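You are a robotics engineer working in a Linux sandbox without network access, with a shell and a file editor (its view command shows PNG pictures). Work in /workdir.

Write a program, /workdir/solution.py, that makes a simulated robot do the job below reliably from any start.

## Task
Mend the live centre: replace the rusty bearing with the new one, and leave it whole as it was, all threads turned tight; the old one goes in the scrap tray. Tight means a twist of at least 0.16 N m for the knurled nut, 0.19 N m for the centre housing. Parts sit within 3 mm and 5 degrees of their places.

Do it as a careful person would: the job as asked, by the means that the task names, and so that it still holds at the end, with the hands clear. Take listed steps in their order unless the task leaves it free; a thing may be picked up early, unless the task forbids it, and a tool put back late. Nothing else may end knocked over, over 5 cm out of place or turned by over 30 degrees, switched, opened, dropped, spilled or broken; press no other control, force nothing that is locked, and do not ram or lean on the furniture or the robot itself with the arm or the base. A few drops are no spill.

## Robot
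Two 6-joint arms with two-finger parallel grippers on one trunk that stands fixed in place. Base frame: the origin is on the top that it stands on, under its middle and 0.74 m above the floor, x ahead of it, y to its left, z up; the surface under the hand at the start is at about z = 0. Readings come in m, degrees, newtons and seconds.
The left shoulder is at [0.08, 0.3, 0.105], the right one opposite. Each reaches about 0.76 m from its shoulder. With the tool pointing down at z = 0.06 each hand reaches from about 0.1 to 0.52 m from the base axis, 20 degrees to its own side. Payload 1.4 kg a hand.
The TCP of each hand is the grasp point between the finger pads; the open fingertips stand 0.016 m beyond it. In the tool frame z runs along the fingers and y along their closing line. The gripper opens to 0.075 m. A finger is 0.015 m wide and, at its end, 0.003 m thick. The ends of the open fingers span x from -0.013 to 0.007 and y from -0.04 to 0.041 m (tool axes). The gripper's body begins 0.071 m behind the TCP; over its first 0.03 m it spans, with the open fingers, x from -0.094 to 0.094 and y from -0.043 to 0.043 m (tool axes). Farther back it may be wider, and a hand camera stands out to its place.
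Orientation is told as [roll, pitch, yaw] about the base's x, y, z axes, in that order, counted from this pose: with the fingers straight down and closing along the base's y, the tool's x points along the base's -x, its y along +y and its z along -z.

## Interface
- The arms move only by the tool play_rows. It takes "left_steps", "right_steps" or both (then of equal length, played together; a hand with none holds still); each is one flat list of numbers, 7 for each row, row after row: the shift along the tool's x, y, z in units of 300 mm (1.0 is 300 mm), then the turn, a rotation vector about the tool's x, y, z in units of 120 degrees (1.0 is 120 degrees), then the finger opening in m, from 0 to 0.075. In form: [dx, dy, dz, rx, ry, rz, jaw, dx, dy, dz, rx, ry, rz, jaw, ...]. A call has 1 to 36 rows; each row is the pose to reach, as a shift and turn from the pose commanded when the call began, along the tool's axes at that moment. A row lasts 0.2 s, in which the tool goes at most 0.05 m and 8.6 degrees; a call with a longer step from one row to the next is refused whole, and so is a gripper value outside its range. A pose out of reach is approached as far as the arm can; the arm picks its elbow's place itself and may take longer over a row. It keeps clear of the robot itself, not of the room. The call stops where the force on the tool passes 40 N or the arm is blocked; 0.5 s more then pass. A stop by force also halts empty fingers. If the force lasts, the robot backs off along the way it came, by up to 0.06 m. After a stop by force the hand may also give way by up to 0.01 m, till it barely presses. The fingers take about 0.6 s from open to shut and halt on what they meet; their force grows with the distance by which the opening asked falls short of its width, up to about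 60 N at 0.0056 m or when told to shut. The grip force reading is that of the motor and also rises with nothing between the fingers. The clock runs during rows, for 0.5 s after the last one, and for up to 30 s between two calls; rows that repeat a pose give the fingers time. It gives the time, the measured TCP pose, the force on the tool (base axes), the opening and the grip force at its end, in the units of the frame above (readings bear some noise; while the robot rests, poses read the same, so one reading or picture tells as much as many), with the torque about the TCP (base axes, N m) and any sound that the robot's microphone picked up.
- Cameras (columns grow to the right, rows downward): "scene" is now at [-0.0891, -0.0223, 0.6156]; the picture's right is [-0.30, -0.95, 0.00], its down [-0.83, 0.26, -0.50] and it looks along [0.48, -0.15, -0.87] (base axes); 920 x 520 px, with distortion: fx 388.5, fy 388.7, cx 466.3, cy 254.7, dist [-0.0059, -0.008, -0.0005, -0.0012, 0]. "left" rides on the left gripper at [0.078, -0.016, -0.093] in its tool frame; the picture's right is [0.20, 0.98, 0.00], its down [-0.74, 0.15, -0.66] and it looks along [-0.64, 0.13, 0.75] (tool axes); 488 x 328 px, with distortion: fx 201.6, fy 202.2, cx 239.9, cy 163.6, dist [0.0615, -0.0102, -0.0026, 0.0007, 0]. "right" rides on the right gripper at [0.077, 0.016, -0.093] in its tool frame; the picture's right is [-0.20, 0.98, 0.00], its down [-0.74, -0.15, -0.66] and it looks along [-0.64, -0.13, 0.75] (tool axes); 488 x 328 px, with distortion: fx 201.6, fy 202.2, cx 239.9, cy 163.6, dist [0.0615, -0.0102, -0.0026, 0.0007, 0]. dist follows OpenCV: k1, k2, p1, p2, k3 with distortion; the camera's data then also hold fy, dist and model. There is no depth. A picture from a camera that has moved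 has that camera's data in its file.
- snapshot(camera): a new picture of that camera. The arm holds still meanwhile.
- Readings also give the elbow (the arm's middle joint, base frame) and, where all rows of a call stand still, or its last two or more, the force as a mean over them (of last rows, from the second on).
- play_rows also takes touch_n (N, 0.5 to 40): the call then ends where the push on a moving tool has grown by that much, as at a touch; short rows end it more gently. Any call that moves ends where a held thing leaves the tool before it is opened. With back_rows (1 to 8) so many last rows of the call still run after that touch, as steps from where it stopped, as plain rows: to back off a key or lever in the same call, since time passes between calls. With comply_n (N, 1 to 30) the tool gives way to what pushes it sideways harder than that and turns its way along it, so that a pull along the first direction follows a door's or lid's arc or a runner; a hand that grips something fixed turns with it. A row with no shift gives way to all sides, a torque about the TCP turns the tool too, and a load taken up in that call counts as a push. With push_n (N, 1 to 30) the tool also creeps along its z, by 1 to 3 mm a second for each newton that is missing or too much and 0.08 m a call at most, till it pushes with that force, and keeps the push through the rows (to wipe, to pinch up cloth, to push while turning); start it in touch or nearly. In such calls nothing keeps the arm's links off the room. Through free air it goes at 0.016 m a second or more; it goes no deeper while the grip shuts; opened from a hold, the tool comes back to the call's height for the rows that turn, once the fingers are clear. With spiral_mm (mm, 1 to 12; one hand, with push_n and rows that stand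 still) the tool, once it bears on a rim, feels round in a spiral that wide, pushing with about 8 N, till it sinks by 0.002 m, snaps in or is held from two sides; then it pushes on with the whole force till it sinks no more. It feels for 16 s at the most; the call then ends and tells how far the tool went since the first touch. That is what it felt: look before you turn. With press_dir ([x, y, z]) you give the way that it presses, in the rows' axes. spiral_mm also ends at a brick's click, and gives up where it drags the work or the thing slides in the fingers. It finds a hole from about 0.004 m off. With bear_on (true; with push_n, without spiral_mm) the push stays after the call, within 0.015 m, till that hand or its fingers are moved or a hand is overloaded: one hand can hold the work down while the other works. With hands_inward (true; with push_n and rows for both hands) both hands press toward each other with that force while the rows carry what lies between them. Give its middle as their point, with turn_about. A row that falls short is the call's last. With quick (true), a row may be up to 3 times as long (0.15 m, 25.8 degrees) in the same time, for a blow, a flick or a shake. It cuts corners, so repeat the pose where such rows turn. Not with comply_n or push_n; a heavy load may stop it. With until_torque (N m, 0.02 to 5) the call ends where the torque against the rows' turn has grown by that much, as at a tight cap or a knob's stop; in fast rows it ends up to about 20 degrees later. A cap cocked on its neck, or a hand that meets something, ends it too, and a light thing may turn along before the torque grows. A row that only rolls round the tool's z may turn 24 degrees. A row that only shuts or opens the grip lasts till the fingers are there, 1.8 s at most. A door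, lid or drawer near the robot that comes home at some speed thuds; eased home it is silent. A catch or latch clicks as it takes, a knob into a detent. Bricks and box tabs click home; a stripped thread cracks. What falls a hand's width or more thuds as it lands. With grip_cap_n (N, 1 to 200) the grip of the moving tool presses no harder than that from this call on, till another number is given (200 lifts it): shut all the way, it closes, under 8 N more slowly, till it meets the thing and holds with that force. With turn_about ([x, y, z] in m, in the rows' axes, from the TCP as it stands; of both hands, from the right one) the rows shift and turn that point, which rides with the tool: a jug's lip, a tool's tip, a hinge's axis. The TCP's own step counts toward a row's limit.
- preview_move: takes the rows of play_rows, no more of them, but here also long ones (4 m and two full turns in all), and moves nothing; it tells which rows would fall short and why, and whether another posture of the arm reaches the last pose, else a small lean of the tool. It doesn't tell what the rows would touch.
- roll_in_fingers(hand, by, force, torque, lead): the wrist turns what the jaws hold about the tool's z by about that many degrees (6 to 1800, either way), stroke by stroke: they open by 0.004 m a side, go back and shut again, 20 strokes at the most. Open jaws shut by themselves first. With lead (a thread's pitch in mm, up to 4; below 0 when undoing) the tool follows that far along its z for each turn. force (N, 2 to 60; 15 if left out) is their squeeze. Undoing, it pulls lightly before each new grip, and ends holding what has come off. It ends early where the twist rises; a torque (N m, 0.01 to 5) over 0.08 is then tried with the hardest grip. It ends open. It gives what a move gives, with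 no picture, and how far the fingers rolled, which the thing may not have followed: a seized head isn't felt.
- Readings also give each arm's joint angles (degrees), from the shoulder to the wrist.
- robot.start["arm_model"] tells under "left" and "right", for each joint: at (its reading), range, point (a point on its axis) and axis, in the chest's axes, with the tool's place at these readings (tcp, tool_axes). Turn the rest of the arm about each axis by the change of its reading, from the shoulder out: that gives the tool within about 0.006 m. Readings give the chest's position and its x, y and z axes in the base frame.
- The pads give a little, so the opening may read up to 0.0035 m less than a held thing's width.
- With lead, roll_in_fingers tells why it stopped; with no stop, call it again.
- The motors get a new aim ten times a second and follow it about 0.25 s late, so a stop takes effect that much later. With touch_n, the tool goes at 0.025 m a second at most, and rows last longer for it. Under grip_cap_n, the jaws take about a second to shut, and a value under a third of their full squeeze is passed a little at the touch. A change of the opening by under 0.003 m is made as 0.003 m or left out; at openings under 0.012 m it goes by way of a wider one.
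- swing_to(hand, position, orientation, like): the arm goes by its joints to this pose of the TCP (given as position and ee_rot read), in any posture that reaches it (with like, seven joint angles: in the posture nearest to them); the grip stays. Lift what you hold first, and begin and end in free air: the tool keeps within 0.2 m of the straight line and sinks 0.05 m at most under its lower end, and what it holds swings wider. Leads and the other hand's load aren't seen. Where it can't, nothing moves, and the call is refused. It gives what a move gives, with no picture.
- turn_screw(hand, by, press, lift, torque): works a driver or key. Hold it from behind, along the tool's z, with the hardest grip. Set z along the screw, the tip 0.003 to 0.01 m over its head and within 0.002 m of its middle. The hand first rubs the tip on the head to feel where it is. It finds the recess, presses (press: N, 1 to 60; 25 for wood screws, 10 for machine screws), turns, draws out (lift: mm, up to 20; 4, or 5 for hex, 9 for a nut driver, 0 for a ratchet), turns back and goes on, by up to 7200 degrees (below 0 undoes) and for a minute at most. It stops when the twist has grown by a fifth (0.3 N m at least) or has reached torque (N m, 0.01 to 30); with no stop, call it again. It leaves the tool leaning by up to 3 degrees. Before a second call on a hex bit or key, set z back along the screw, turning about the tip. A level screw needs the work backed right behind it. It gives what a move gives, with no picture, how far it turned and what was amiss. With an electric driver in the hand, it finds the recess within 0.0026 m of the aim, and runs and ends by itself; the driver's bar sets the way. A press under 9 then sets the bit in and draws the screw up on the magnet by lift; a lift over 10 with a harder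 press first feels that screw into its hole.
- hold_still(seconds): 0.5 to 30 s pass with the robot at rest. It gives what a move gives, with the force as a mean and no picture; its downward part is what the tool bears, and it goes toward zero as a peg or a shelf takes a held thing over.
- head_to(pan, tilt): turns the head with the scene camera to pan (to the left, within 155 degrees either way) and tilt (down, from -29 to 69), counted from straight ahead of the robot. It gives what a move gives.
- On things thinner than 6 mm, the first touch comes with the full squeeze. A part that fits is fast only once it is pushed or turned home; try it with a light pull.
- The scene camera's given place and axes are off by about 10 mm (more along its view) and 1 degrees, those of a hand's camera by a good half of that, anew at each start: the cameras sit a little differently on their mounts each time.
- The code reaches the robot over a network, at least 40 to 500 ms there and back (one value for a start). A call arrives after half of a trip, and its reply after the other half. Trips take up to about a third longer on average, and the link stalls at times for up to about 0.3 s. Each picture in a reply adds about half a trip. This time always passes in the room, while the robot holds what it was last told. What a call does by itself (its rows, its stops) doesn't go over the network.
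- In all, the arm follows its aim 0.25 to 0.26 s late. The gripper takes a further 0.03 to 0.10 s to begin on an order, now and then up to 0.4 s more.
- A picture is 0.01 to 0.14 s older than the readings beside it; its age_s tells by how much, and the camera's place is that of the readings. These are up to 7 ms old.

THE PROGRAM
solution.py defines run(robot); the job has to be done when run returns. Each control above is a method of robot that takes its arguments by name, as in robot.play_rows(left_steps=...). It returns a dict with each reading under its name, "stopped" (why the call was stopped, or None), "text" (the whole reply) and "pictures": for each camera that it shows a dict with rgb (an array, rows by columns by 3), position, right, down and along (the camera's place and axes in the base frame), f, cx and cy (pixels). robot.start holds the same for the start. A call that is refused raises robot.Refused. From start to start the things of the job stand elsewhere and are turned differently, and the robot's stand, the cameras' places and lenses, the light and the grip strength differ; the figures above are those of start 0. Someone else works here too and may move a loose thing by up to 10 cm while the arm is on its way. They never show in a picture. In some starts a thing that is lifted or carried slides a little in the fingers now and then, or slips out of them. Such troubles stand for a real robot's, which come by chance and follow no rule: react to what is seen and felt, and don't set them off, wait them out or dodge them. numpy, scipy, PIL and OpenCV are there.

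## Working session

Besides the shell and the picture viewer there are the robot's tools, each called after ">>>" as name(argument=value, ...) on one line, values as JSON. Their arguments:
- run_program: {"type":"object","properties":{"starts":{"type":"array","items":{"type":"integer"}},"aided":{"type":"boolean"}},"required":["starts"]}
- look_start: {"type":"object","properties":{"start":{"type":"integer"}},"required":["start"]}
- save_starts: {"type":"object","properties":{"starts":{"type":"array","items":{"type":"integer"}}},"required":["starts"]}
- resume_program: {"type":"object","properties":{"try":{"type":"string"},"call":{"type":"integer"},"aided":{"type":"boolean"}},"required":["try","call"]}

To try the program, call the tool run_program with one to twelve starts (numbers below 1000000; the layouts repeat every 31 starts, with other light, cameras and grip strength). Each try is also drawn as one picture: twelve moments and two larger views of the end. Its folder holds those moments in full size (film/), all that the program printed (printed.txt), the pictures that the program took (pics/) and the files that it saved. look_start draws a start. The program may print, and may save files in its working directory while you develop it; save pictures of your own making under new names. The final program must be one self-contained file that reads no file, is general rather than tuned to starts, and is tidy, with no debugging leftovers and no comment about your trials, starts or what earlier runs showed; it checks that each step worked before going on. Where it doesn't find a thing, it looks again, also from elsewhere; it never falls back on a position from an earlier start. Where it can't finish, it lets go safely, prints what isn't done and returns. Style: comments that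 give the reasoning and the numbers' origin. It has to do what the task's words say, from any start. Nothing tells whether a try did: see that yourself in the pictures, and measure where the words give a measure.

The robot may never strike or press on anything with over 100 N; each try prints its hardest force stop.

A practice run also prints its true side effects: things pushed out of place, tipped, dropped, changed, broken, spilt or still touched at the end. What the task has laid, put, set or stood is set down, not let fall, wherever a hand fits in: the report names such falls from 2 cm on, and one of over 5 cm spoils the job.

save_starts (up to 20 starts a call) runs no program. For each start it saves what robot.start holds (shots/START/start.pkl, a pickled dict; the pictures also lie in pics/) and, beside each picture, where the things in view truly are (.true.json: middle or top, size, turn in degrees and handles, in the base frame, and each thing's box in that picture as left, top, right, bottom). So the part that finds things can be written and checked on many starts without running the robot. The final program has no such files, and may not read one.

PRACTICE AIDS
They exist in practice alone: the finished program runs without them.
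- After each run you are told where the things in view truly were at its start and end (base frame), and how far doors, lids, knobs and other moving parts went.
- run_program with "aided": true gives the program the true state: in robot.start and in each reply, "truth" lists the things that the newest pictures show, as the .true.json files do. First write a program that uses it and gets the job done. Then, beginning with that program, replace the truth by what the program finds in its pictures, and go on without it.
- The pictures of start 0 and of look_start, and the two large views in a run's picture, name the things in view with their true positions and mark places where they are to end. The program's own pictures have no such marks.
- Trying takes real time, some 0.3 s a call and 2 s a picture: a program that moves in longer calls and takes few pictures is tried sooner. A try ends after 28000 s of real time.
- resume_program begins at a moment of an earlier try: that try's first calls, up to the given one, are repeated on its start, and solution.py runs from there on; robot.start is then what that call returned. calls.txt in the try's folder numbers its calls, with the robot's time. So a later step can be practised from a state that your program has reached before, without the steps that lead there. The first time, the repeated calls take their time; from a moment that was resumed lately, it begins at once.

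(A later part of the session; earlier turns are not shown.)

```bash
cd /workdir; sed -n '/=== centre housing: mount/,$p' runs/044_start72/out.txt | cut -c1-190 | head -90
```

```text
=== centre housing: mount
  stance yaw_rel 0 tilt 35 room 107
    #472 t=740.0 play_ r n=16 p=[110.2, -600.1, 190.5] e=[-0.9, -32.4, -87.8] F=[0.9, 0.9, 1.2] Tz=-0.02 o=0.0598 g=0.1 
    #473 snapshot right
        T white plug gauge [0.09, -1.02, 0.036] tilt 0 z [0.0, 0.072]
  loose centre housing [0.95: o0.95 c0.84 t0.84] [0.0982, -0.6674, 0.0002, -0.0051, -0.0052] off [-4.77  3.59 -2.24] tint [-0.99  0.   -0.03]
    #474 t=742.3 play_ r n=8 p=[115.5, -648.7, 110.9] e=[-1.0, -30.5, -85.9] F=[0.8, 1.3, 2.1] Tz=-0.07 o=0.0598 g=0.0 
        T green plug gauge [0.09, -1.08, 0.036] tilt 0 z [0.0, 0.072]
    #475 snapshot right
  loose centre housing [0.96: o0.96 c0.88 t0.88] [0.0985, -0.6706, -0.0009, -0.0046, -0.0078] off [ 0.29 -3.22 -1.08] tint [-1.2  -0.06 -0.03]
    #476 t=743.6 play_ r n=3 p=[114.9, -649.3, 106.4] e=[-1.2, -29.7, -85.8] F=[0.4, 3.3, -2.4] Tz=-0.04 o=0.0598 g=0.1 
    #477 t=744.8 play_ r n=3 p=[113.7, -650.4, 107.7] e=[-0.7, -30.2, -86.1] F=[0.3, -0.8, -2.7] Tz=-0.02 o=0.0598 g=0.1 
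    #478 t=746.0 play_ r n=3 p=[116.2, -651.0, 111.5] e=[-1.0, -30.6, -85.5] F=[-0.6, 0.1, -2.2] Tz=0.0 o=0.0598 g=0.1 
    #479 snapshot right
  loose centre housing [0.99: o0.99 c0.90 t0.87] [0.0981, -0.6711, -0.0009, -0.0061, -0.0063] off [-0.32 -0.52 -0.06] tint [-1.18 -0.05 -0.03]
    #480 t=747.5 play_ r n=3 p=[116.4, -650.9, 111.7] e=[-1.3, -30.6, -85.3] F=[-0.5, -1.7, -0.4] Tz=-0.01 o=0.0223 g=55.9 
    #481 t=748.8 play_ r n=6 p=[121.6, -671.2, 192.4] e=[-0.3, -40.8, -86.1] F=[-0.1, 0.7, -1.8] Tz=0.04 o=0.0 g=38.9 ['stopped in row 5 (right hand): the held thing left the tool; the comma
        T centre housing [0.095, -0.664, 0.078] tilt 0 z [0.0, 0.156]
PRINT Centre housing: the centre housing slipped out; trying again.
=== centre housing: mount
    #482 t=749.6 swing r n=0 p=[120.8, -670.2, 191.5] e=[-0.3, -40.5, -86.1] F=[-0.1, 0.1, 0.4] Tz=-0.01 o=0.0 g=39.2 
    #483 t=751.0 play_ r n=3 p=[123.2, -671.3, 192.0] e=[-0.6, -40.8, -85.7] F=[-1.1, 0.9, 0.3] Tz=0.01 o=0.012 g=0.0 
PRINT Looking for the centre housing.
    #484 snapshot right
  spy centre housing [0.28: o0.28 c0.28 t0.37] [-0.1034, -0.7616, -0.0011, -0.0] tint [-0.21 -0.21 -0.06]
  rummage centre housing [0.37: o0.37 c0.34 t0.51] [0.0935, -0.7861, -0.0008, -1.618, -0.0446] lean 87
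    #485 t=754.7 play_ r n=12 p=[285.1, -300.1, 396.8] e=[2.7, -61.3, -4.3] F=[0.1, -1.2, -2.8] Tz=-0.03 o=0.012 g=0.1 
    #486 t=755.7 head_ r n=0 p=[285.0, -300.0, 396.8] e=[2.7, -61.2, -4.2] F=[0.0, -1.1, -2.2] Tz=-0.04 o=0.012 g=0.1 
    #487 snapshot scene
  feet [1.00: o1.00 c0.97 t1.00] [-0.0035, -0.0029, 0.0005, -0.0, -0.0129, -0.0157]
  spy centre housing [0.34: o0.34 c0.47 t0.85] [0.4326, -0.6622, 0.0004, 0.0] tint [-1.11 -0.19 -0.06]
  rummage centre housing [0.38: o0.38 c0.38 t0.92] [0.1114, 0.3035, 0.001, -1.3934, -0.015] lean 80
    #488 t=760.5 play_ r n=11 p=[79.5, -608.5, 245.9] e=[2.3, -20.6, -98.8] F=[1.4, 3.2, -3.6] Tz=0.0 o=0.012 g=0.0 
    #489 snapshot right
  spy centre housing [0.23: o0.29 c0.43 t0.12] [-0.049, -0.7658, -0.0002, 0.0] tint [-0.44 -0.65 -0.06]
  rummage centre housing [0.35: o0.35 c0.58 t0.51] [0.231, -0.7451, -0.0011, 0.3408, 1.5319] lean 90
    #490 t=763.2 play_ r n=5 p=[217.2, -611.2, 244.0] e=[1.9, -20.5, -74.6] F=[-1.3, 2.5, -3.2] Tz=-0.04 o=0.012 g=0.2 
    #491 snapshot right
  spy centre housing [0.24: o0.24 c0.21 t0.36] [0.2679, -0.7456, 0.0001, 0.0] tint [-0.68 -0.28 -0.04]
  rummage centre housing [0.33: o0.33 c0.31 t0.64] [0.5176, -0.7619, -0.0004, 1.5605, 0.3762] lean 88
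    #492 t=765.9 play_ r n=5 p=[351.8, -612.4, 239.1] e=[22.4, -22.3, -101.9] F=[2.4, -3.3, 2.7] Tz=0.03 o=0.012 g=0.1 
    #493 snapshot right
  spy centre housing [0.16: o0.16 c0.24 t0.23] [0.3508, -0.7572, 0.0003, 0.0] tint [-0.72 -0.65 -0.06]
  rummage centre housing [0.42: o0.42 c0.34 t0.62] [0.5178, -0.748, 0.0039, 0.3247, 1.7312] lean 79
    #494 t=769.7 play_ r n=11 p=[-47.5, -466.8, 248.2] e=[2.7, -22.3, -134.8] F=[0.1, -1.6, 1.6] Tz=-0.04 o=0.012 g=0.0 
    #495 snapshot right
  spy centre housing [0.26: o0.26 c0.41 t0.13] [-0.0665, -0.7406, -0.0, -0.0] tint [-0.51 -0.66 -0.06]
  rummage centre housing [0.26: o0.26 c0.50 t0.34] [0.027, -0.7574, -0.0004, 0.3383, -1.525] lean 89
    #496 t=773.2 play_ r n=11 p=[347.4, -475.4, 240.4] e=[1.4, -19.8, -40.1] F=[-3.1, 1.8, -3.4] Tz=0.03 o=0.012 g=0.0 
    #497 snapshot right
  spy centre housing [0.38: o0.38 c0.32 t0.34] [0.5176, -0.7203, -0.0004, 0.0] tint [-0.51 -0.2  -0.06]
  rummage centre housing [0.35: o0.37 c0.23 t0.73] [0.5456, -0.7397, -0.0013, 1.4982, 0.5542] lean 88
    #498 t=776.2 play_ r n=6 p=[199.4, -341.4, 242.0] e=[3.5, -27.5, -28.7] F=[0.8, -1.2, 2.0] Tz=0.0 o=0.012 g=0.1 
    #499 snapshot right
  spy centre housing [0.25: o0.25 c0.33 t0.24] [0.4233, -0.6853, -0.0005, -0.0] tint [-0.58 -0.59 -0.05]
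  rummage centre housing [0.46: o0.46 c0.41 t0.61] [0.4849, -0.7438, 0.0012, -0.1441, -1.6818] lean 83
    #500 t=779.0 play_ r n=5 p=[345.3, -343.8, 238.4] e=[1.1, -19.3, -17.8] F=[-1.7, -0.1, -2.0] Tz=-0.01 o=0.012 g=0.2 
    #501 snapshot right
  spy centre housing [0.24: o0.24 c0.21 t0.48] [0.5347, -0.2688, 0.0, 0.0] tint [-0.41 -0.14 -0.05]
  rummage centre housing [0.35: o0.35 c0.32 t0.65] [0.5186, -0.7162, -0.0075, 1.5759, 0.4097] lean 87
    #502 t=783.5 play_ r n=14 p=[-33.4, -225.7, 241.5] e=[0.5, -30.3, 139.4] F=[1.1, 1.7, 2.0] Tz=0.05 o=0.012 g=0.1 
    #503 snapshot right
  spy centre housing [0.22: o0.22 c0.53 t0.43] [-0.1191, 0.2704, -0.0008, -0.0] tint [-1.03 -0.46 -0.06]
  rummage centre housing [0.57: o0.57 c0.61 t0.80] [0.0526, 0.157, 0.0068, 1.9245, 0.1251] lean 70
    #504 t=786.5 play_ r n=7 p=[86.6, -84.2, 241.1] e=[-1.0, -20.7, 80.3] F=[-1.3, -1.6, -1.7] Tz=-0.04 o=0.012 g=0.1 
    #505 snapshot right
  spy centre housing [0.24: o0.24 c0.51 t0.89] [0.055, 0.2194, 0.0008, 0.0] tint [-1.06 -0.2  -0.05]
  rummage centre housing [0.40: o0.40 c0.48 t0.87] [0.0478, 0.4052, 0.0077, -1.1367, 0.7899] lean 79
    #506 t=789.5 play_ r n=5 p=[211.4, -83.4, 240.0] e=[0.9, -19.5, 49.1] F=[-2.3, -1.8, -3.2] Tz=-0.08 o=0.012 g=0.1 
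    #507 snapshot right
  spy centre housing [0.21: o0.21 c0.50 t0.52] [0.4191, 0.3745, 0.0004, 0.0] tint [-0.75 -0.29  0.1 ]
  rummage centre housing [0.43: o0.43 c0.31 t0.95] [0.024, 0.3287, 0.0047, -1.1674, 1.1765] lean 85
PRINT Centre housing: the centre housing is not to be found; trying again.
=== centre housing: mount
    #508 t=791.4 play_ r n=2 p=[209.5, -81.0, 239.9] e=[-0.3, -19.7, 49.9] F=[-0.4, -1.7, -3.3] Tz=0.05 o=0.012 g=0.0 
  stance yaw_rel -15 tilt 35 room 32
    #509 t=793.4 play_ r n=5 p=[151.9, -179.7, 231.9] e=[2.3, -23.5, 40.8] F=[1.1, -1.2, 2.0] Tz=0.03 o=0.0598 g=0.1 
    #510 t=794.8 play_ r n=3 p=[153.3, -179.6, 233.4] e=[-0.4, -25.6, 42.1] F=[1.7, -0.5, 1.1] Tz=0.01 o=0.0499 g=0.0 
    #511 t=795.6 play_ r n=1 p=[153.1, -179.8, 233.9] e=[-0.7, -25.9, 42.5] F=[2.0, 0.0, 1.3] Tz=0.07 o=0.0499 g=0.1 
    #512 t=797.3 play_ r n=6 p=[152.6, -177.5, 163.2] e=[-0.5, -31.0, 42.6] F=[2.0, 0.1, 3.1] Tz=0.09 o=0.0499 g=0.1 
    #513 snapshot right
  mounted centre housing [0.15: o0.19 c0.10 t0.27] [0.1425, -0.1609, 0.0526, -0.0] off [ 2.4  -0.77  1.7 ] tint [-0.11 -0.08  0.  ]
    #514 t=798.6 play_ r n=3 p=[153.6, -176.0, 158.9] e=[-1.6, -29.6, 43.1] F=[0.3, -0.2, 0.8] Tz=0.04 o=0.0499 g=0.1 
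    #515 t=800.0 play_ r n=3 p=[153.0, -178.0, 161.8] e=[-0.6, -30.8, 42.8] F=[-1.0, 1.2, 1.6] Tz=-0.09 o=0.0 g=42.8 
    #516 t=801.4 play_ r n=3 p=[153.4, -177.6, 161.8] e=[-1.0, -31.0, 43.6] F=[0.8, -0.7, 1.2] Tz=0.02 o=0.0496 g=0.0 
    #517 t=802.4 play_ r n=2 p=[153.6, -178.5, 161.7] e=[-1.0, -30.8, 43.5] F=[-1.4, 1.2, 2.5] Tz=-0.02 o=0.0496 g=0.0 
    #518 t=803.2 play_ r n=1 p=[154.8, -177.8, 161.9] e=[-0.7, -31.1, 42.1] F=[-0.7, 0.2, 1.1] Tz=0.07 o=0.0496 g=0.0 
    #519 t=804.2 play_ r n=2 p=[153.5, -175.8, 156.5] e=[-1.3, -29.7, 42.7] F=[0.7, -1.2, 1.2] Tz=0.04 o=0.0496 g=0.1 
    #520 snapshot right
  mounted centre housing [0.21: o0.31 c0.14 t0.35] [0.1413, -0.1619, 0.0562, 0.0] off [ 1.16 -1.85  5.29] tint [-0.3  -0.04 -0.01]
```

```bash
cd /workdir; wc -l dev/src/*; cat dev/src/g_job.py
```

```text
   156 dev/src/a_geometry.py
   239 dev/src/b_arm.py
   158 dev/src/c_space.py
   247 dev/src/d_vision.py
   244 dev/src/e_things.py
   416 dev/src/f_bench.py
   629 dev/src/g_job.py
  2089 total
from f_bench import *


# ---------------------------------------------------------------- the job

RING_GRIP, HARD_GRIP = 35, 200              # N; 200 lifts the cap
HOUSING_TILT = 35                           # only tilted so far can the hand lift it over the nut
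SHANK_HOLD = 0.119                          # the TCP over the housing's rim, when carrying it
SHANK_END = 0.138                           # and when standing it up
TIGHT = 0.26                                # N m: a third more than the 0.19 that is asked
# A stop comes late, so the grip is set to slip before a thread could strip.  The pads' friction
# is about 0.38, so a grip of F slips at a twist of 0.38 F times the part's width.
SLIP_TWIST = 0.40


class Job(Bench):

    def __init__(self, robot):
        super().__init__(robot)
        self.steps = [*((part, self.park) for part in (self.housing, self.nut, *self.rings)), (self.rusty, self.scrap),
                      *((part, self.mount) for part in (self.new, *self.rings[::-1], self.nut, self.housing))]

    def mend(self):
        self.map_table()
        self.calibrate(self.arm)
        while self.steps:
            self.carry(*self.steps[0])
            del self.steps[0]
        self.stow(*self.arms)

    def calibrate(self, arm):
        """The first look at the fixture is from beside it, as the hand may still be 2 cm off."""
        foot, ahead = self.on_axis(PLATE_TOP), np.array([-0.065, 0, 0.175])
        for yaws in (np.arange(-90, 91, 10), np.arange(30, 111, 10), np.arange(-110, -29, 10)):
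            try:
                self.go(arm, placing(foot, ahead, *self.stance(arm, [foot], ahead, tilts=(10, 0, 20, 30), yaws=yaws, give=15)), rest=1)
                if arm.camera_share < 0.85:     # the fingers stood before something dark at the start
                    self.find_camera(arm, self.snap(arm.side))
                return self.sight_fixture(arm)
            except Trouble as trouble:
                print(f"Looking again: {trouble}.")
        raise Trouble("the hand camera does not find the fixture")

    def carry(self, part, put):
        """Takes a part from wherever it is and puts it; after any mishap it starts from what it finds."""
        mishap = False
        self.watch()
        for _ in range(30):
            say(f"=== {part.name}: {put.__name__}")  #DEV
            for arm in self.arms:
                arm.span = arm.SPAN if part.spot is None else part.gape
            try:
                if mishap:
                    mishap = False
                    self.recover()
                    self.watch()
                arm = self.scrapper() if put == self.scrap else self.arm
                if put == self.mount and part.mounted and part.sure:
                    return self.tighten(part) if part.turns else None
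                if arm.held is part:
                    put(arm, part)
                    if put != self.mount:
                        return
                elif self.other(arm).held is part:
                    self.park(self.other(arm), part, arm)
                elif part.mounted:
                    self.take_off(part)
                elif part.spot is None:
                    self.find(part)
                elif part is self.housing and part.axis is None:
                    self.take_up_housing(arm, part)
                else:
                    self.take_up(arm, part)
            except (Trouble, self.robot.Refused) as trouble:
                print(f"{part.name.capitalize()}: {trouble}; trying again.")
                mishap = True
                if isinstance(trouble, Missed) or part.spot is not None:    # missed twice, it is not on the shaft
                    part.mounted, part.sure = part.mounted and part.sure, False
        raise Trouble(f"the {part.name} would not go where it belongs")

    def reaches(self, arm, point, without, tilts=TILTS[:5]):
        """The room that the hand has at this point of the table; as a rule, a nearly upright hand."""
        points = point[..., None, :] + np.outer([0.002, 0.04], UP)
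        return stances(arm, points, TIPS_POINT, self.blocks(arm, without), tilts=tilts)[..., 2]

    def scrapper(self):
        if self.tray is None:
            return self.arm
        return max((self.arm, self.helper), key=lambda arm: min(self.reaches(arm, self.tray[:3] + 0.07 * UP, ["tray"]), 0.02))

    def recover(self):
        """Takes stock after a mishap, and draws the hands up and out of the work."""
        for arm in (a for a in self.arms if a not in self.stowed):
            arm.whim = RANDOM.uniform(-35, 35)      # the next try is not to be the same as this one
            part = arm.held
            over_shaft = arm.at_shaft if part else norm(arm.pose[:2] - self.fixture[:2]) < 0.025
            if part and not arm.has(part, slid=True):
                arm.held, part.sure = None, False
                if over_shaft:
                    part.fall_on_shaft()
            elif part:
                self.sight_held(arm, self.look(arm))
                if over_shaft and arm.held_at[2] < SHAFT_TOP + 0.008:   # not clear of it: back down it goes
                    self.slide_down(arm, part, arm.pose)
                    arm.held = None
                    part.fall_on_shaft()
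            if arm.held:
                rise = 0 if over_shaft else 0.04 - arm.held_at[2]
            else:
                housing = self.place_of(self.housing)
                round_housing = housing is not None and norm(arm.pose[:2] - housing[:2]) < 0.04
                arm.grip(max(arm.jaw, 0.055 if over_shaft or round_housing else 0 if arm.jaw else min(arm.opening + 0.012, 0.075)), load=0)
                rise = (0.19 if housing is None else housing[2] + 0.19 if round_housing else 0.16 if over_shaft else 0.06) - arm.pose[2]
            if rise > 0.003:
                arm.line(moved(arm.pose, rise * UP), rest=1)

    # -- on the table

    def take_up(self, wanted, part):
        """Goes for a loose part with the wanted arm, or with the other if that gets at it much better."""
        def access(arm):
            upright, anyhow = (self.reaches(arm, part.spot, [part, "plate"], tilts) - 0.006 * (arm is not wanted) for tilts in (TILTS[:5], TILTS))
            return max(min(upright, 0.008), min(anyhow, 0.004))

        arm = max((wanted, self.other(wanted)), key=access)
        if not arm.calibrated:
            with suppress(Trouble):         # the look at the part makes up for most of the arm's error
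                self.calibrate(arm)
        if part is self.housing:
            self.stand_up(arm, part)
        elif part.axis is not None:
            self.lay_flat(arm, part)
        else:
            self.take_up_ring(arm, part)

    def take_up_ring(self, arm, part):
        tilts = np.add(TILTS, self.least_tilt() if arm is self.arm else 0)
        yaw, tilt, room = stances(arm, part.spot + np.outer([0.002, 0.03], UP), TIPS_POINT, self.blocks(arm, [part]), tilts, face=UP)
        say(f"  stance yaw_rel {wrap(yaw-arm.bearing_to(part.spot)):.0f} tilt {tilt:.0f} room {room*1000:.0f}")  #DEV
        if room < 0.005:                    # about what the hand may be off
            return self.draw_out(arm, part)
        if not self.look_from(arm, part, placing(part.spot + 0.03 * UP, TIPS_POINT, yaw, tilt)):
            return
        # The fingertips go down onto the table, so that they take the ring by its whole height.
        corner = TIP_HALF * abs(sind(tilt))
        low = placing(part.spot + corner * UP, TIPS_POINT, yaw, tilt)
        arm.settle(moved(low, 0.008 * UP), within=0.0025)
        if arm.touch_down(low) > 0.007:
            raise Trouble("a finger came down on something")
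        touched = arm.aim is not None       # else the robot stopped it short
        table = apply(arm.tool, TIPS_POINT[None])[0, 2] - 0.002 - corner
        self.take(arm, part, np.r_[part.spot[:2], table] if touched else part.spot)
        self.sight_taken(arm, 0.0004 if touched else 0.002)
        arm.line(moved(arm.pose, 0.03 * UP))
        self.check_hold(arm)

    def look_from(self, arm, part, pose):
        """Goes over a loose part with the fingers ready for it; tells whether it lies as was thought."""
        self.go(arm, pose, jaw=arm.span, rest=1)
        return self.sight_loose(arm, part)

    def sight_loose(self, arm, part):
        """Finds a part under the hand; tells whether it is near enough to take from here."""
        view, spot, axis, pivot = self.look(arm), part.spot, part.axis, frame(0.7 * part.height * UP)

        def place(values):                  # the hand's slant is known to a degree, so the part seems to lean about where it is taken
            return inverse(view.frame) @ pivot @ nudge(values @ np.eye(5, 6)) @ inverse(pivot)

        seen = match(view, part.shape(), place, [*spot[:2], 0, 0, 0], [0.007, 0.007, 0.0015, 0.015, 0.015], tries=1200)
        say("  loose", part.name, seen, "off", (seen.values[:3] - spot) * 1000, tint_of(view, part.shape(), place(seen.values)))  #DEV
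        near = spot * [1, 1, 0] + lattice(*[np.linspace(-0.015, 0.015, 11)] * 2, [0])
        if not (self.judge(part, view, seen, near, SURE_TUMBLED if axis is None else SURE) or self.spy(part, view)):
            part.lose()
            return False
        return norm(part.spot[:2] - spot[:2]) < 0.012 and (part.axis is None) == (axis is None)

    def find(self, part):
        """Searches the table for a part; if it is not there, it may have fallen onto the shaft."""
        try:
            self.search(lambda view: self.spy(part, view), part.name, self.arm.pose, 0.25 if part is self.housing else 0.16)
        except Trouble:
            part.fall_on_shaft()
            raise

    def draw_out(self, arm, part):
        """Hooks a corner of the shut fingertips into a ring that lies too close to something, and draws it clear."""
        shifts, arm.span = circle(0.04, 0, 12), 0.0
        ways = part.spot + shifts[:, None] * np.array([[0.2], [0.5], [1]]) + 0.001 * UP
        room = distances(ways, self.blocks(arm, [part])).min(-1)
        shift = shifts[np.argmax(room[:, -1] + 2 * room.min(1) + self.reaches(arm, part.spot + shifts, [part]).clip(max=0.015))]
        face = UP if part.axis is None else part.axis
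        bore = (part.waist_height(face) + part.waist - 0.003) * UP
        # The lower corner is the hook.  The camera sees past it when the fingers are drawn back along their length.
        hooks = [TIPS_POINT + [side * TIP_HALF, 0, 0] + np.outer([0, 0, 1], [0.004, 0, 0.032]) for side in (-1, 1)]
        (yaw, tilt, room), hook = max(((stances(arm, part.spot + bore + np.outer([0, 1, 0], shift), hook, self.blocks(arm, [part]),
                                                side * np.array([30, 22, 38]), face=face), hook) for side, hook in zip((-1, 1), hooks)), key=lambda way: way[0][2])
        say(f"  hook yaw_rel {wrap(yaw-arm.bearing_to(part.spot)):.0f} tilt {tilt:.0f} room {room*1000:.0f}")  #DEV
        if room < -arm.berth:
            part.lose()
            raise Trouble("the hand has no room to get at it")
        if self.look_from(arm, part, placing(part.spot + bore, hook[2], yaw, tilt)):
            low = placing(part.spot + bore, hook[0], yaw, tilt)
            arm.settle(moved(low, 0.008 * UP))
            arm.touch_down(low, 0.01)
            arm.line(moved(arm.pose, shift - 0.002 * UP), step=0.01)
            arm.line(moved(arm.pose, 0.03 * UP))
            part.spot, part.axis = (part.spot + shift) * [1, 1, 0], None

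    def yaws_across(self, arm, part, point):
        """The yaws, counted from the arm's line to that point, at which the fingers close square to a part's axis."""
        yaws = np.arange(-115, 116, 5)
        return yaws[part.askew(arm.bearing_to(point) + yaws) < 0.13]

    def lay_flat(self, arm, part):
        """Takes a ring that leans or stands on its edge across its level diameter, and puts it where it falls flat."""
        def tips(over):
            return part.spot + (max(part.waist_height(part.axis) - 0.006, 0.003) + over) * UP

        # Taken with a tilt, it can be turned farther toward level.
        yaw, tilt, room = stances(arm, np.array([tips(0), tips(0.04)]), TIPS_POINT, self.blocks(arm, [part, "plate"]), (-15, *TILTS),
                                  self.yaws_across(arm, part, part.spot), face=part.axis)
        say(f"  lay flat yaw_rel {wrap(yaw-arm.bearing_to(part.spot)):.0f} tilt {tilt:.0f} room {room*1000:.0f}")  #DEV
        if room < 0.002:
            return self.draw_out(arm, part)
        if self.look_from(arm, part, placing(tips(0.04), TIPS_POINT, yaw, tilt)) and part.askew(yaw) < 0.35:
            arm.settle(placing(tips(0.02), TIPS_POINT, yaw, tilt), 0.003)
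            arm.settle(placing(tips(0), TIPS_POINT, yaw, tilt))
            lean = atand(-about(2, yaw)[:, 0] @ part.axis, part.axis[2])
            R = about(2, yaw) @ about(1, (tilt - lean + 84) % 180 - 84 - tilt)     # either face may count as its top
            self.take(arm, part, part.spot + part.waist_height(part.axis) * UP - part.waist * R[:, 2], R)
            arm.line(moved(arm.pose, 0.04 * UP))
            self.check_hold(arm)
            self.park(arm, part)
            part.sure = False

    def stand_up(self, arm, part):
        """Lifts the lying housing by the end of its shank, so lightly held that it swings upright between the pads."""
        def shank(z):
            return (part.spot + (SHANK_END - part.waist) * part.axis) * [1, 1, 0] + z * UP

        way = [shank(part.radius), shank(SHANK_END + 0.05)]
        yaw, tilt = self.stance(arm, way, TCP, [part], tilts=TILTS[:7], yaws=self.yaws_across(arm, part, way[0]), give=12)
        if self.look_from(arm, part, np.r_[part.spot + 0.17 * UP, yaw, tilt]) and part.askew(yaw) < 0.25:
            arm.line(np.r_[shank(0.07), yaw, tilt])
            arm.settle(np.r_[shank(part.radius), yaw, tilt])
            arm.grip(0.0, grip_cap_n=30)
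            if abs(arm.opening - 2 * part.SHANK) > 0.004:
                raise Missed("the fingers are not round its shank")
            stands = np.r_[shank(SHANK_END), yaw, tilt]
            arm.line(moved(stands, 0.015 * UP), step=0.01, load=part.weight, rest=3)    # hanging free, it comes plumb
            arm.line(moved(stands, 0.004 * UP), step=0.004, load=0, rest=2)
            part.spot, part.axis, part.sure = stands[:3] * [1, 1, 0], None, False
            arm.grip(part.gape)
            arm.line(moved(arm.pose, 0.055 * UP))

    def take_up_housing(self, arm, part):
        way = part.spot + SHANK_HOLD * UP + LIFT
        yaw, tilt = self.stance(arm, way, DRAWN_BACK, [part], tilts=(HOUSING_TILT,), give=10)
        if not self.look_from(arm, part, placing(way[2], DRAWN_BACK[2], yaw, tilt)):
            return
        part.sure = True
< truncated lines 271-359 >
...y([0, 0.1])
            yaw, _ = self.stance(arm, [self.on_axis(z) for z in heights], TCP, ["shaft"], tilts=(HOUSING_TILT,))
            return np.r_[self.on_axis(0.237), yaw, 15]
        yaw, tilt = self.stance(arm, [self.on_axis(part.seat), self.on_axis(0.135)], TIPS_POINT, ["shaft"], tilts=(self.least_tilt(),), give=5)
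        return placing(self.on_axis(0.142), TIPS_POINT, yaw, tilt)

    def take_off(self, part):
        arm, above = self.arm, self.over_shaft(part)
        self.go(arm, above, jaw=0.06 if part is self.housing else 0.05)
        if part is self.nut:
            self.wind_off(part)
        else:
            self.lift_off(part, above)
        arm.line(placing(self.seeming_axis(part, SHAFT_TOP + 0.014), arm.grasp[:3, 3], *self.level_pose(arm)[3:]), step=0.015)
        self.check_hold(arm)

    def level_pose(self, arm):
        return np.r_[arm.pose[:4], level_tilt(arm)]

    def lift_off(self, part, above):
        """Takes a ring, or unscrews and takes the housing, and lifts it a little to feel that it is free."""
        arm, raise_by, misses = self.arm, 0.0, 0
        # A ring that fell may hang anywhere from the shaft's shoulder down.
        hangs = [] if part.sure or part.turns else list(np.arange(SHOULDER, part.seat + part.height - 0.001, -0.015))
        for _ in range(7 + len(hangs)):
            if part.turned < part.turns:
                self.reach_round(part)
                self.unscrew(part, part.turns + 0.25)
                part.turned = part.turns
            at = self.on_axis(hangs[0]) if hangs else self.place_of(part) + raise_by * UP
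            if part is self.housing:
                hold = placing(at + SHANK_HOLD * UP, TCP, above[3], HOUSING_TILT)
                arm.grip(0.05)
                arm.line(np.r_[arm.pose[:3], above[3], arm.pose[4]])
            else:                           # the tips stay just clear of the ring below, which may be wider
                hold = placing(at + 0.0025 * UP, TIPS_POINT, *above[3:])
            arm.line(hold, jaw=max(arm.jaw, 0.05), rest=1)
            if part is self.housing:        # tilted so far, the camera looks over the fixture
                shift = self.sight_mounted(part, self.look(arm))
                part.shift = np.zeros(3) if shift is None else shift
                at, hold = at + part.shift, moved(hold, part.shift)
            else:
                self.sight_fixture(arm)
            arm.settle(hold)
            try:
                self.take(arm, part, at)
            except Trouble as trouble:      # too wide is the ring below, too narrow the bare shaft
                if not hangs:
                    raise_by += -0.002 if isinstance(trouble, Missed) else 0.002
                    misses += isinstance(trouble, Missed)
                if misses == 2:
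                    raise
                hangs = hangs[1:]
                arm.grip(0.05)
                continue
            # A thread catches again at the least turn forward, so it is turned back as it is lifted.
            lifted = moved(hold, 0.009 * UP, yaw=15 if part.turns else 0)
            arm.line(lifted, step=0.003, load=part.weight, rest=1)
            self.check_hold(arm)
            if lifted[2] - arm.pose[2] < 0.005:
                return
            arm.held, part.mounted, part.turned = None, True, max(part.turns - 0.5, 0)
            arm.grip(0.05, load=0)
        raise Trouble("it does not come off")

    def wind_off(self, part):
        """A nut that is let go at the end of its thread may spring off, so its last strokes pull it."""
        arm = self.arm
        self.reach_round(part)
        low, high, tilt = self.unscrew(part, part.turns - 0.45)
        while part.turned < 2 * part.turns:
            self.wind(part, low, tilt)
            at = self.place_of(part)
            self.take(arm, part, at)
            arm.line(moved(arm.pose, 0.008 * UP), step=0.004)
            turned = self.turn(part, high, tilt, 0.008, pace=15, rest=1)
            self.check_hold(arm)
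            say("  pulled", (arm.held_at - at) * 1000)  #DEV
            if arm.held_at[2] - at[2] > 0.005 + turned * PITCH / 2:
                return
            arm.held, part.mounted = None, True
            arm.grip(0.05)
        raise Trouble("it does not come off")

    def mount(self, arm, part):
        arm.whim, glanced = 0, np.zeros(3)
        # Where it strikes the shaft's end, the next tries go round about what the camera says, and
        # against the way in which it glanced off.
        for aside in np.r_[np.zeros((2, 3)), circle(0.1 * part.radius, 0, 3), circle(0.18 * part.radius, 0, 5)]:
            level = self.hover(arm, part)
            if level is None:
                break
            target = self.seeming_axis(part, SHAFT_TOP) + aside - 0.4 * glanced
            arm.plumb(arm.grasp[:3, 3], target, 0.006 if part is self.nut else 0.01)
            self.check_hold(arm)
            glanced = np.clip(arm.held_at - target, -0.004, 0.004) * [1, 1, 0]
            say("  dipped to", (arm.held_at - self.seeming_axis(part, SHAFT_TOP)) * 1000)  #DEV
            if self.start_thread(arm) if part is self.nut else (
                    arm.held_at[2] < target[2] - 0.004 and self.slide_down(arm, part, level)):
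                if not part.turns:
                    self.gauge(arm)
                part.mounted, part.turned = True, part.turns
                return self.let_go(arm, 0 if part.turns else SHAFT_TOP + 0.016 + TIP - arm.pose[2])
            print(f"The {part.name} did not go on; trying again.")
            arm.line(moved(level, 0.002 * UP, yaw=10 if part.turns else 0), step=0.012)
            self.check_hold(arm)
        self.park(arm, part)                # it sits badly in the fingers, and is taken afresh

    def hover(self, arm, part):
        """Holds a part 9 mm over the shaft; gives the pose that has it level there, if there is one."""
        for _ in range(3):
            tilt = level_tilt(arm)
            ends = [self.seeming_axis(part, z) for z in (part.seat + part.turns * PITCH, SHAFT_TOP + 0.009)]
            try:
                level = placing(ends[1], arm.grasp[:3, 3], *self.stance(arm, ends, arm.grasp[:3, 3], ["shaft"], tilts=(tilt,), give=4))
            except Trouble as trouble:
                print(f"Held like this, {trouble}.")
                return None
            dip = atand(0.01, norm(self.fixture[:2] - arm.base))    # the shoulder tips it so far on the way down
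            above = placing(ends[1], arm.grasp[:3, 3], level[3], tilt + dip)
            if not arm.at_shaft:
                self.go(arm, moved(above, 0.006 * UP))
            arm.at_shaft = True
            arm.line(above, rest=2)
            self.check_hold(arm)
            self.sight_held(arm, self.look(arm) if part is self.housing else self.sight_fixture(arm))
            off = arm.held_at - ends[1]
            if norm(off[:2]) < 0.005 and abs(off[2]) < 0.0035 and abs(level_tilt(arm) - tilt) < 3:
                break
        return placing(ends[1], arm.grasp[:3, 3], *level[3:])

    def slide_down(self, arm, part, level):
        """Lowers a part that is round the shaft; tells whether it has got to its seat."""
        def at(z):
            return placing(self.seeming_axis(part, z), arm.grasp[:3, 3], *level[3:])

        def gets_to(z, within):
            """It may catch on an edge, and is then wriggled round."""
            for wriggle in (0.002, 0.0035, 0):
                self.check_hold(arm)
                say(f"  stage {z:.3f} residual {(arm.pose-at(z))[:3]*1000}")  #DEV
                if arm.pose[2] - at(z)[2] < within:
                    return True
                if wriggle:
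                    pushing = at(max(arm.held_at[2] - 0.008, z - 0.004))
                    arm.follow([moved(pushing, by) for by in circle(wriggle, 0, 11, 0, 450)] + [pushing, at(z - 0.002)], rest=1)
            return False

        seat = part.seat + part.turns * PITCH
        # Short stages keep the push small if it jams: the arm gives about 1 mm for each newton.
        for z in np.arange(arm.held_at[2] - 0.018, seat + 0.004, -0.02):
            arm.line(at(z), step=0.008, rest=1)
            if not gets_to(z, 0.007):
                return False
        arm.touch_down(at(seat), 0.012)
        return gets_to(seat, 0.005)

    def start_thread(self, arm):
        """Turns the nut forward under the push that it has; if it has caught, a light pull does not lift it."""
        arm.line(moved(arm.pose, -0.003 * UP, yaw=-45))
        low = arm.pose
        arm.line(moved(low, 0.007 * UP), rest=1)
        self.check_hold(arm)
        say(f"  pull: rose {(arm.pose[2]-low[2])*1000:.1f}")  #DEV
        return arm.pose[2] - low[2] < 0.002

    # -- threads

    def hold_height(self, part):
        """The TCP's height for turning: low on the housing's shank, on nearly all of the nut."""
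        return part.seat + np.clip(part.turned, 0, part.turns) * PITCH + (0.114 if part is self.housing else 0.001 + TIP)

    def swing(self, part):
        """The widest clear range of yaw for turning a part, and the tilt for it."""
        arm, yaws, best = self.arm, np.arange(-125, 126, 5), (0, 0, 0, 0)
        heights = self.hold_height(part) + PITCH * (np.array([[0], [part.turns + 1]]) - part.turned)
        # Close to its base the arm cannot hold the hand quite upright; a lean costs less than short strokes.
        for tilt, lean in lattice((0, 8, 16, 24) if part is self.housing else (0, 5, 10), (0.5, 2, 3.5)):
            poses = stack(*self.fixture[:2], heights, arm.bearing_to(self.fixture) + yaws, tilt)
            clear = (clearance(arm, poses, self.blocks(arm, ["shaft"]), lean) > 0.008).all(0)
            for run in np.split(np.arange(len(yaws)), np.flatnonzero(np.diff(clear)) + 1):
                if clear[run[0]]:
                    low, high = yaws[run[[0, -1]]]
                    best = max(best, (min(high - low, 150) - 2 * tilt - 30 * (lean - 0.5), low, high, tilt))
        say("  swing", np.array(best))  #DEV
        if best[0] < 20:
            raise Trouble("the hand has no room to turn it")
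        return best[1:]

    def sweep_to(self, part, yaw, tilt, rise=0.0, pace=23):
        """Rows that turn the hand about the shaft, to a yaw that is counted from the arm's line."""
        here, bearing = self.arm.pose, self.arm.bearing_to(self.fixture)
        there = np.r_[self.on_axis(self.hold_height(part) + rise), bearing + yaw, tilt]
        here[3] = bearing + wrap(here[3] - bearing)
        n = int(norm((there - here)[3:]) / pace + norm((there - here)[:3]) / 0.02) + 1
        return here + np.r_[np.arange(1, n), n - 0.25, n][:, None] / n * (there - here)

    def wind(self, part, yaw, tilt):
        """Opens the fingers and turns them back round the part."""
        arm, rows = self.arm, self.sweep_to(part, yaw, tilt)
        arm.follow(rows, jaw=part.width + 0.018, rest=1)
        say("  wound off", (arm.pose - rows[-1])[:3] * 1000)  #DEV
        arm.settle(rows[-1], 0.004)

    def turn(self, part, yaw, tilt, rise=0.0, pace=23, **options):
        """Turns the gripped part; gives the turns that the hand made."""
        arm, bearing = self.arm, self.arm.bearing_to(self.fixture)
        first, before = wrap(arm.pose[3] - bearing), part.turned
        part.turned += (yaw - first) / 360
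        rows = self.sweep_to(part, yaw, tilt, rise, pace)
        rows[:, :3] = rows[-1, :3]          # on the axis from the first row on
        done = arm.follow(rows, **options)
        turned = wrap(arm.pose[3] - bearing) - first
        part.turned = before + (turned - np.clip(turned, -3, 3)) / 360      # 3 degrees go in wind-up
        say(f"  stroke turned {part.turned:.2f} by {turned:.0f}", arm.stopped)  #DEV
        if not arm.has(part) or not done and "torque" not in arm.stopped:
            raise Trouble("the fingers lost it in turning")
        return part.turned - before

    def stroke(self, part, first, last, tilt, grip, **options):
        """Winds to the first yaw, grips and turns to the last; tells whether the twist stopped it."""
        self.wind(part, first, tilt)
        self.arm.shut_on(part, grip)
        self.turn(part, last, tilt, **options)
        return "torque" in self.arm.stopped

    def reach_round(self, part):
        """Lowers the open fingers round a threaded part, and looks at the fixture."""
        arm = self.arm
        if norm(arm.pose[:2] - self.fixture[:2]) > 0.02:
            self.go(arm, self.over_shaft(part), jaw=0.055)
        low, high, tilt = self.swing(part)
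        yaw = arm.bearing_to(self.fixture) + np.clip(0, low, high)
        arm.line(np.r_[self.on_axis(self.hold_height(part)), yaw, tilt], jaw=max(arm.jaw, 0.05), rest=1)
        self.sight_fixture(arm)

    def unscrew(self, part, until):
        """Undoes a thread up to so many turns; gives the swing."""
        low, high, tilt = self.swing(part)
        while part.turned < until - 0.05:
            self.stroke(part, max(low, high - 360 * (until - part.turned) - 3), high, tilt, HARD_GRIP)
        return low, high, tilt

    def tighten(self, part):
        """Runs a part down until the twist stops the hand, and then once more in a slow stroke."""
        self.reach_round(part)
        arm, (low, high, tilt) = self.arm, self.swing(part)
        grip = SLIP_TWIST / (0.38 * part.width) + 3     # the grip comes out 3 N under its cap
        middle, tight = (low + high) / 2, False
        for _ in range(int((part.turned + 2.5) * 360 / (high - low)) + 1):      # a thread may catch late
            tight = (self.stroke(part, high, low, tilt, grip * (1.3 if part.turned < -1 else 1), until_torque=TIGHT)
                     and self.stroke(part, min(middle + 20, high), max(middle - 20, low), tilt, grip, pace=3, until_torque=TIGHT))
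            if tight:
                break
        arm.grip(0.05)
        self.reach_round(part)
        if not tight or part.turned > 1.7:  # 2.5 mm short of its seat
            part.turned = part.turned if tight else part.turns
            part.sure = False
            raise Trouble("it sticks on its thread" if tight else "it turns without getting tight")
        part.turned = 0
        arm.line(np.r_[self.on_axis(0.237 if part is self.housing else 0.158), arm.pose[3:]])
        print(f"The {part.name} is tight.")

    def give_up(self, trouble):
        print(f"Stopped: {trouble}. Not done:", ", ".join(f"{put.__name__} the {part.name}" for part, put in self.steps) or "folding the arms")
        for step in (self.recover, lambda: [self.park(arm, arm.held) for arm in self.arms if arm.held], lambda: self.stow(*self.arms)):
            try:
                step()
            except (Trouble, self.robot.Refused) as further:
                print(f"In letting go: {further}.")


def run(robot):
    job = Job(robot)
    try:
        job.mend()
        print("The live centre is mended.")
    except (Trouble, robot.Refused) as trouble:
        job.give_up(trouble)
```

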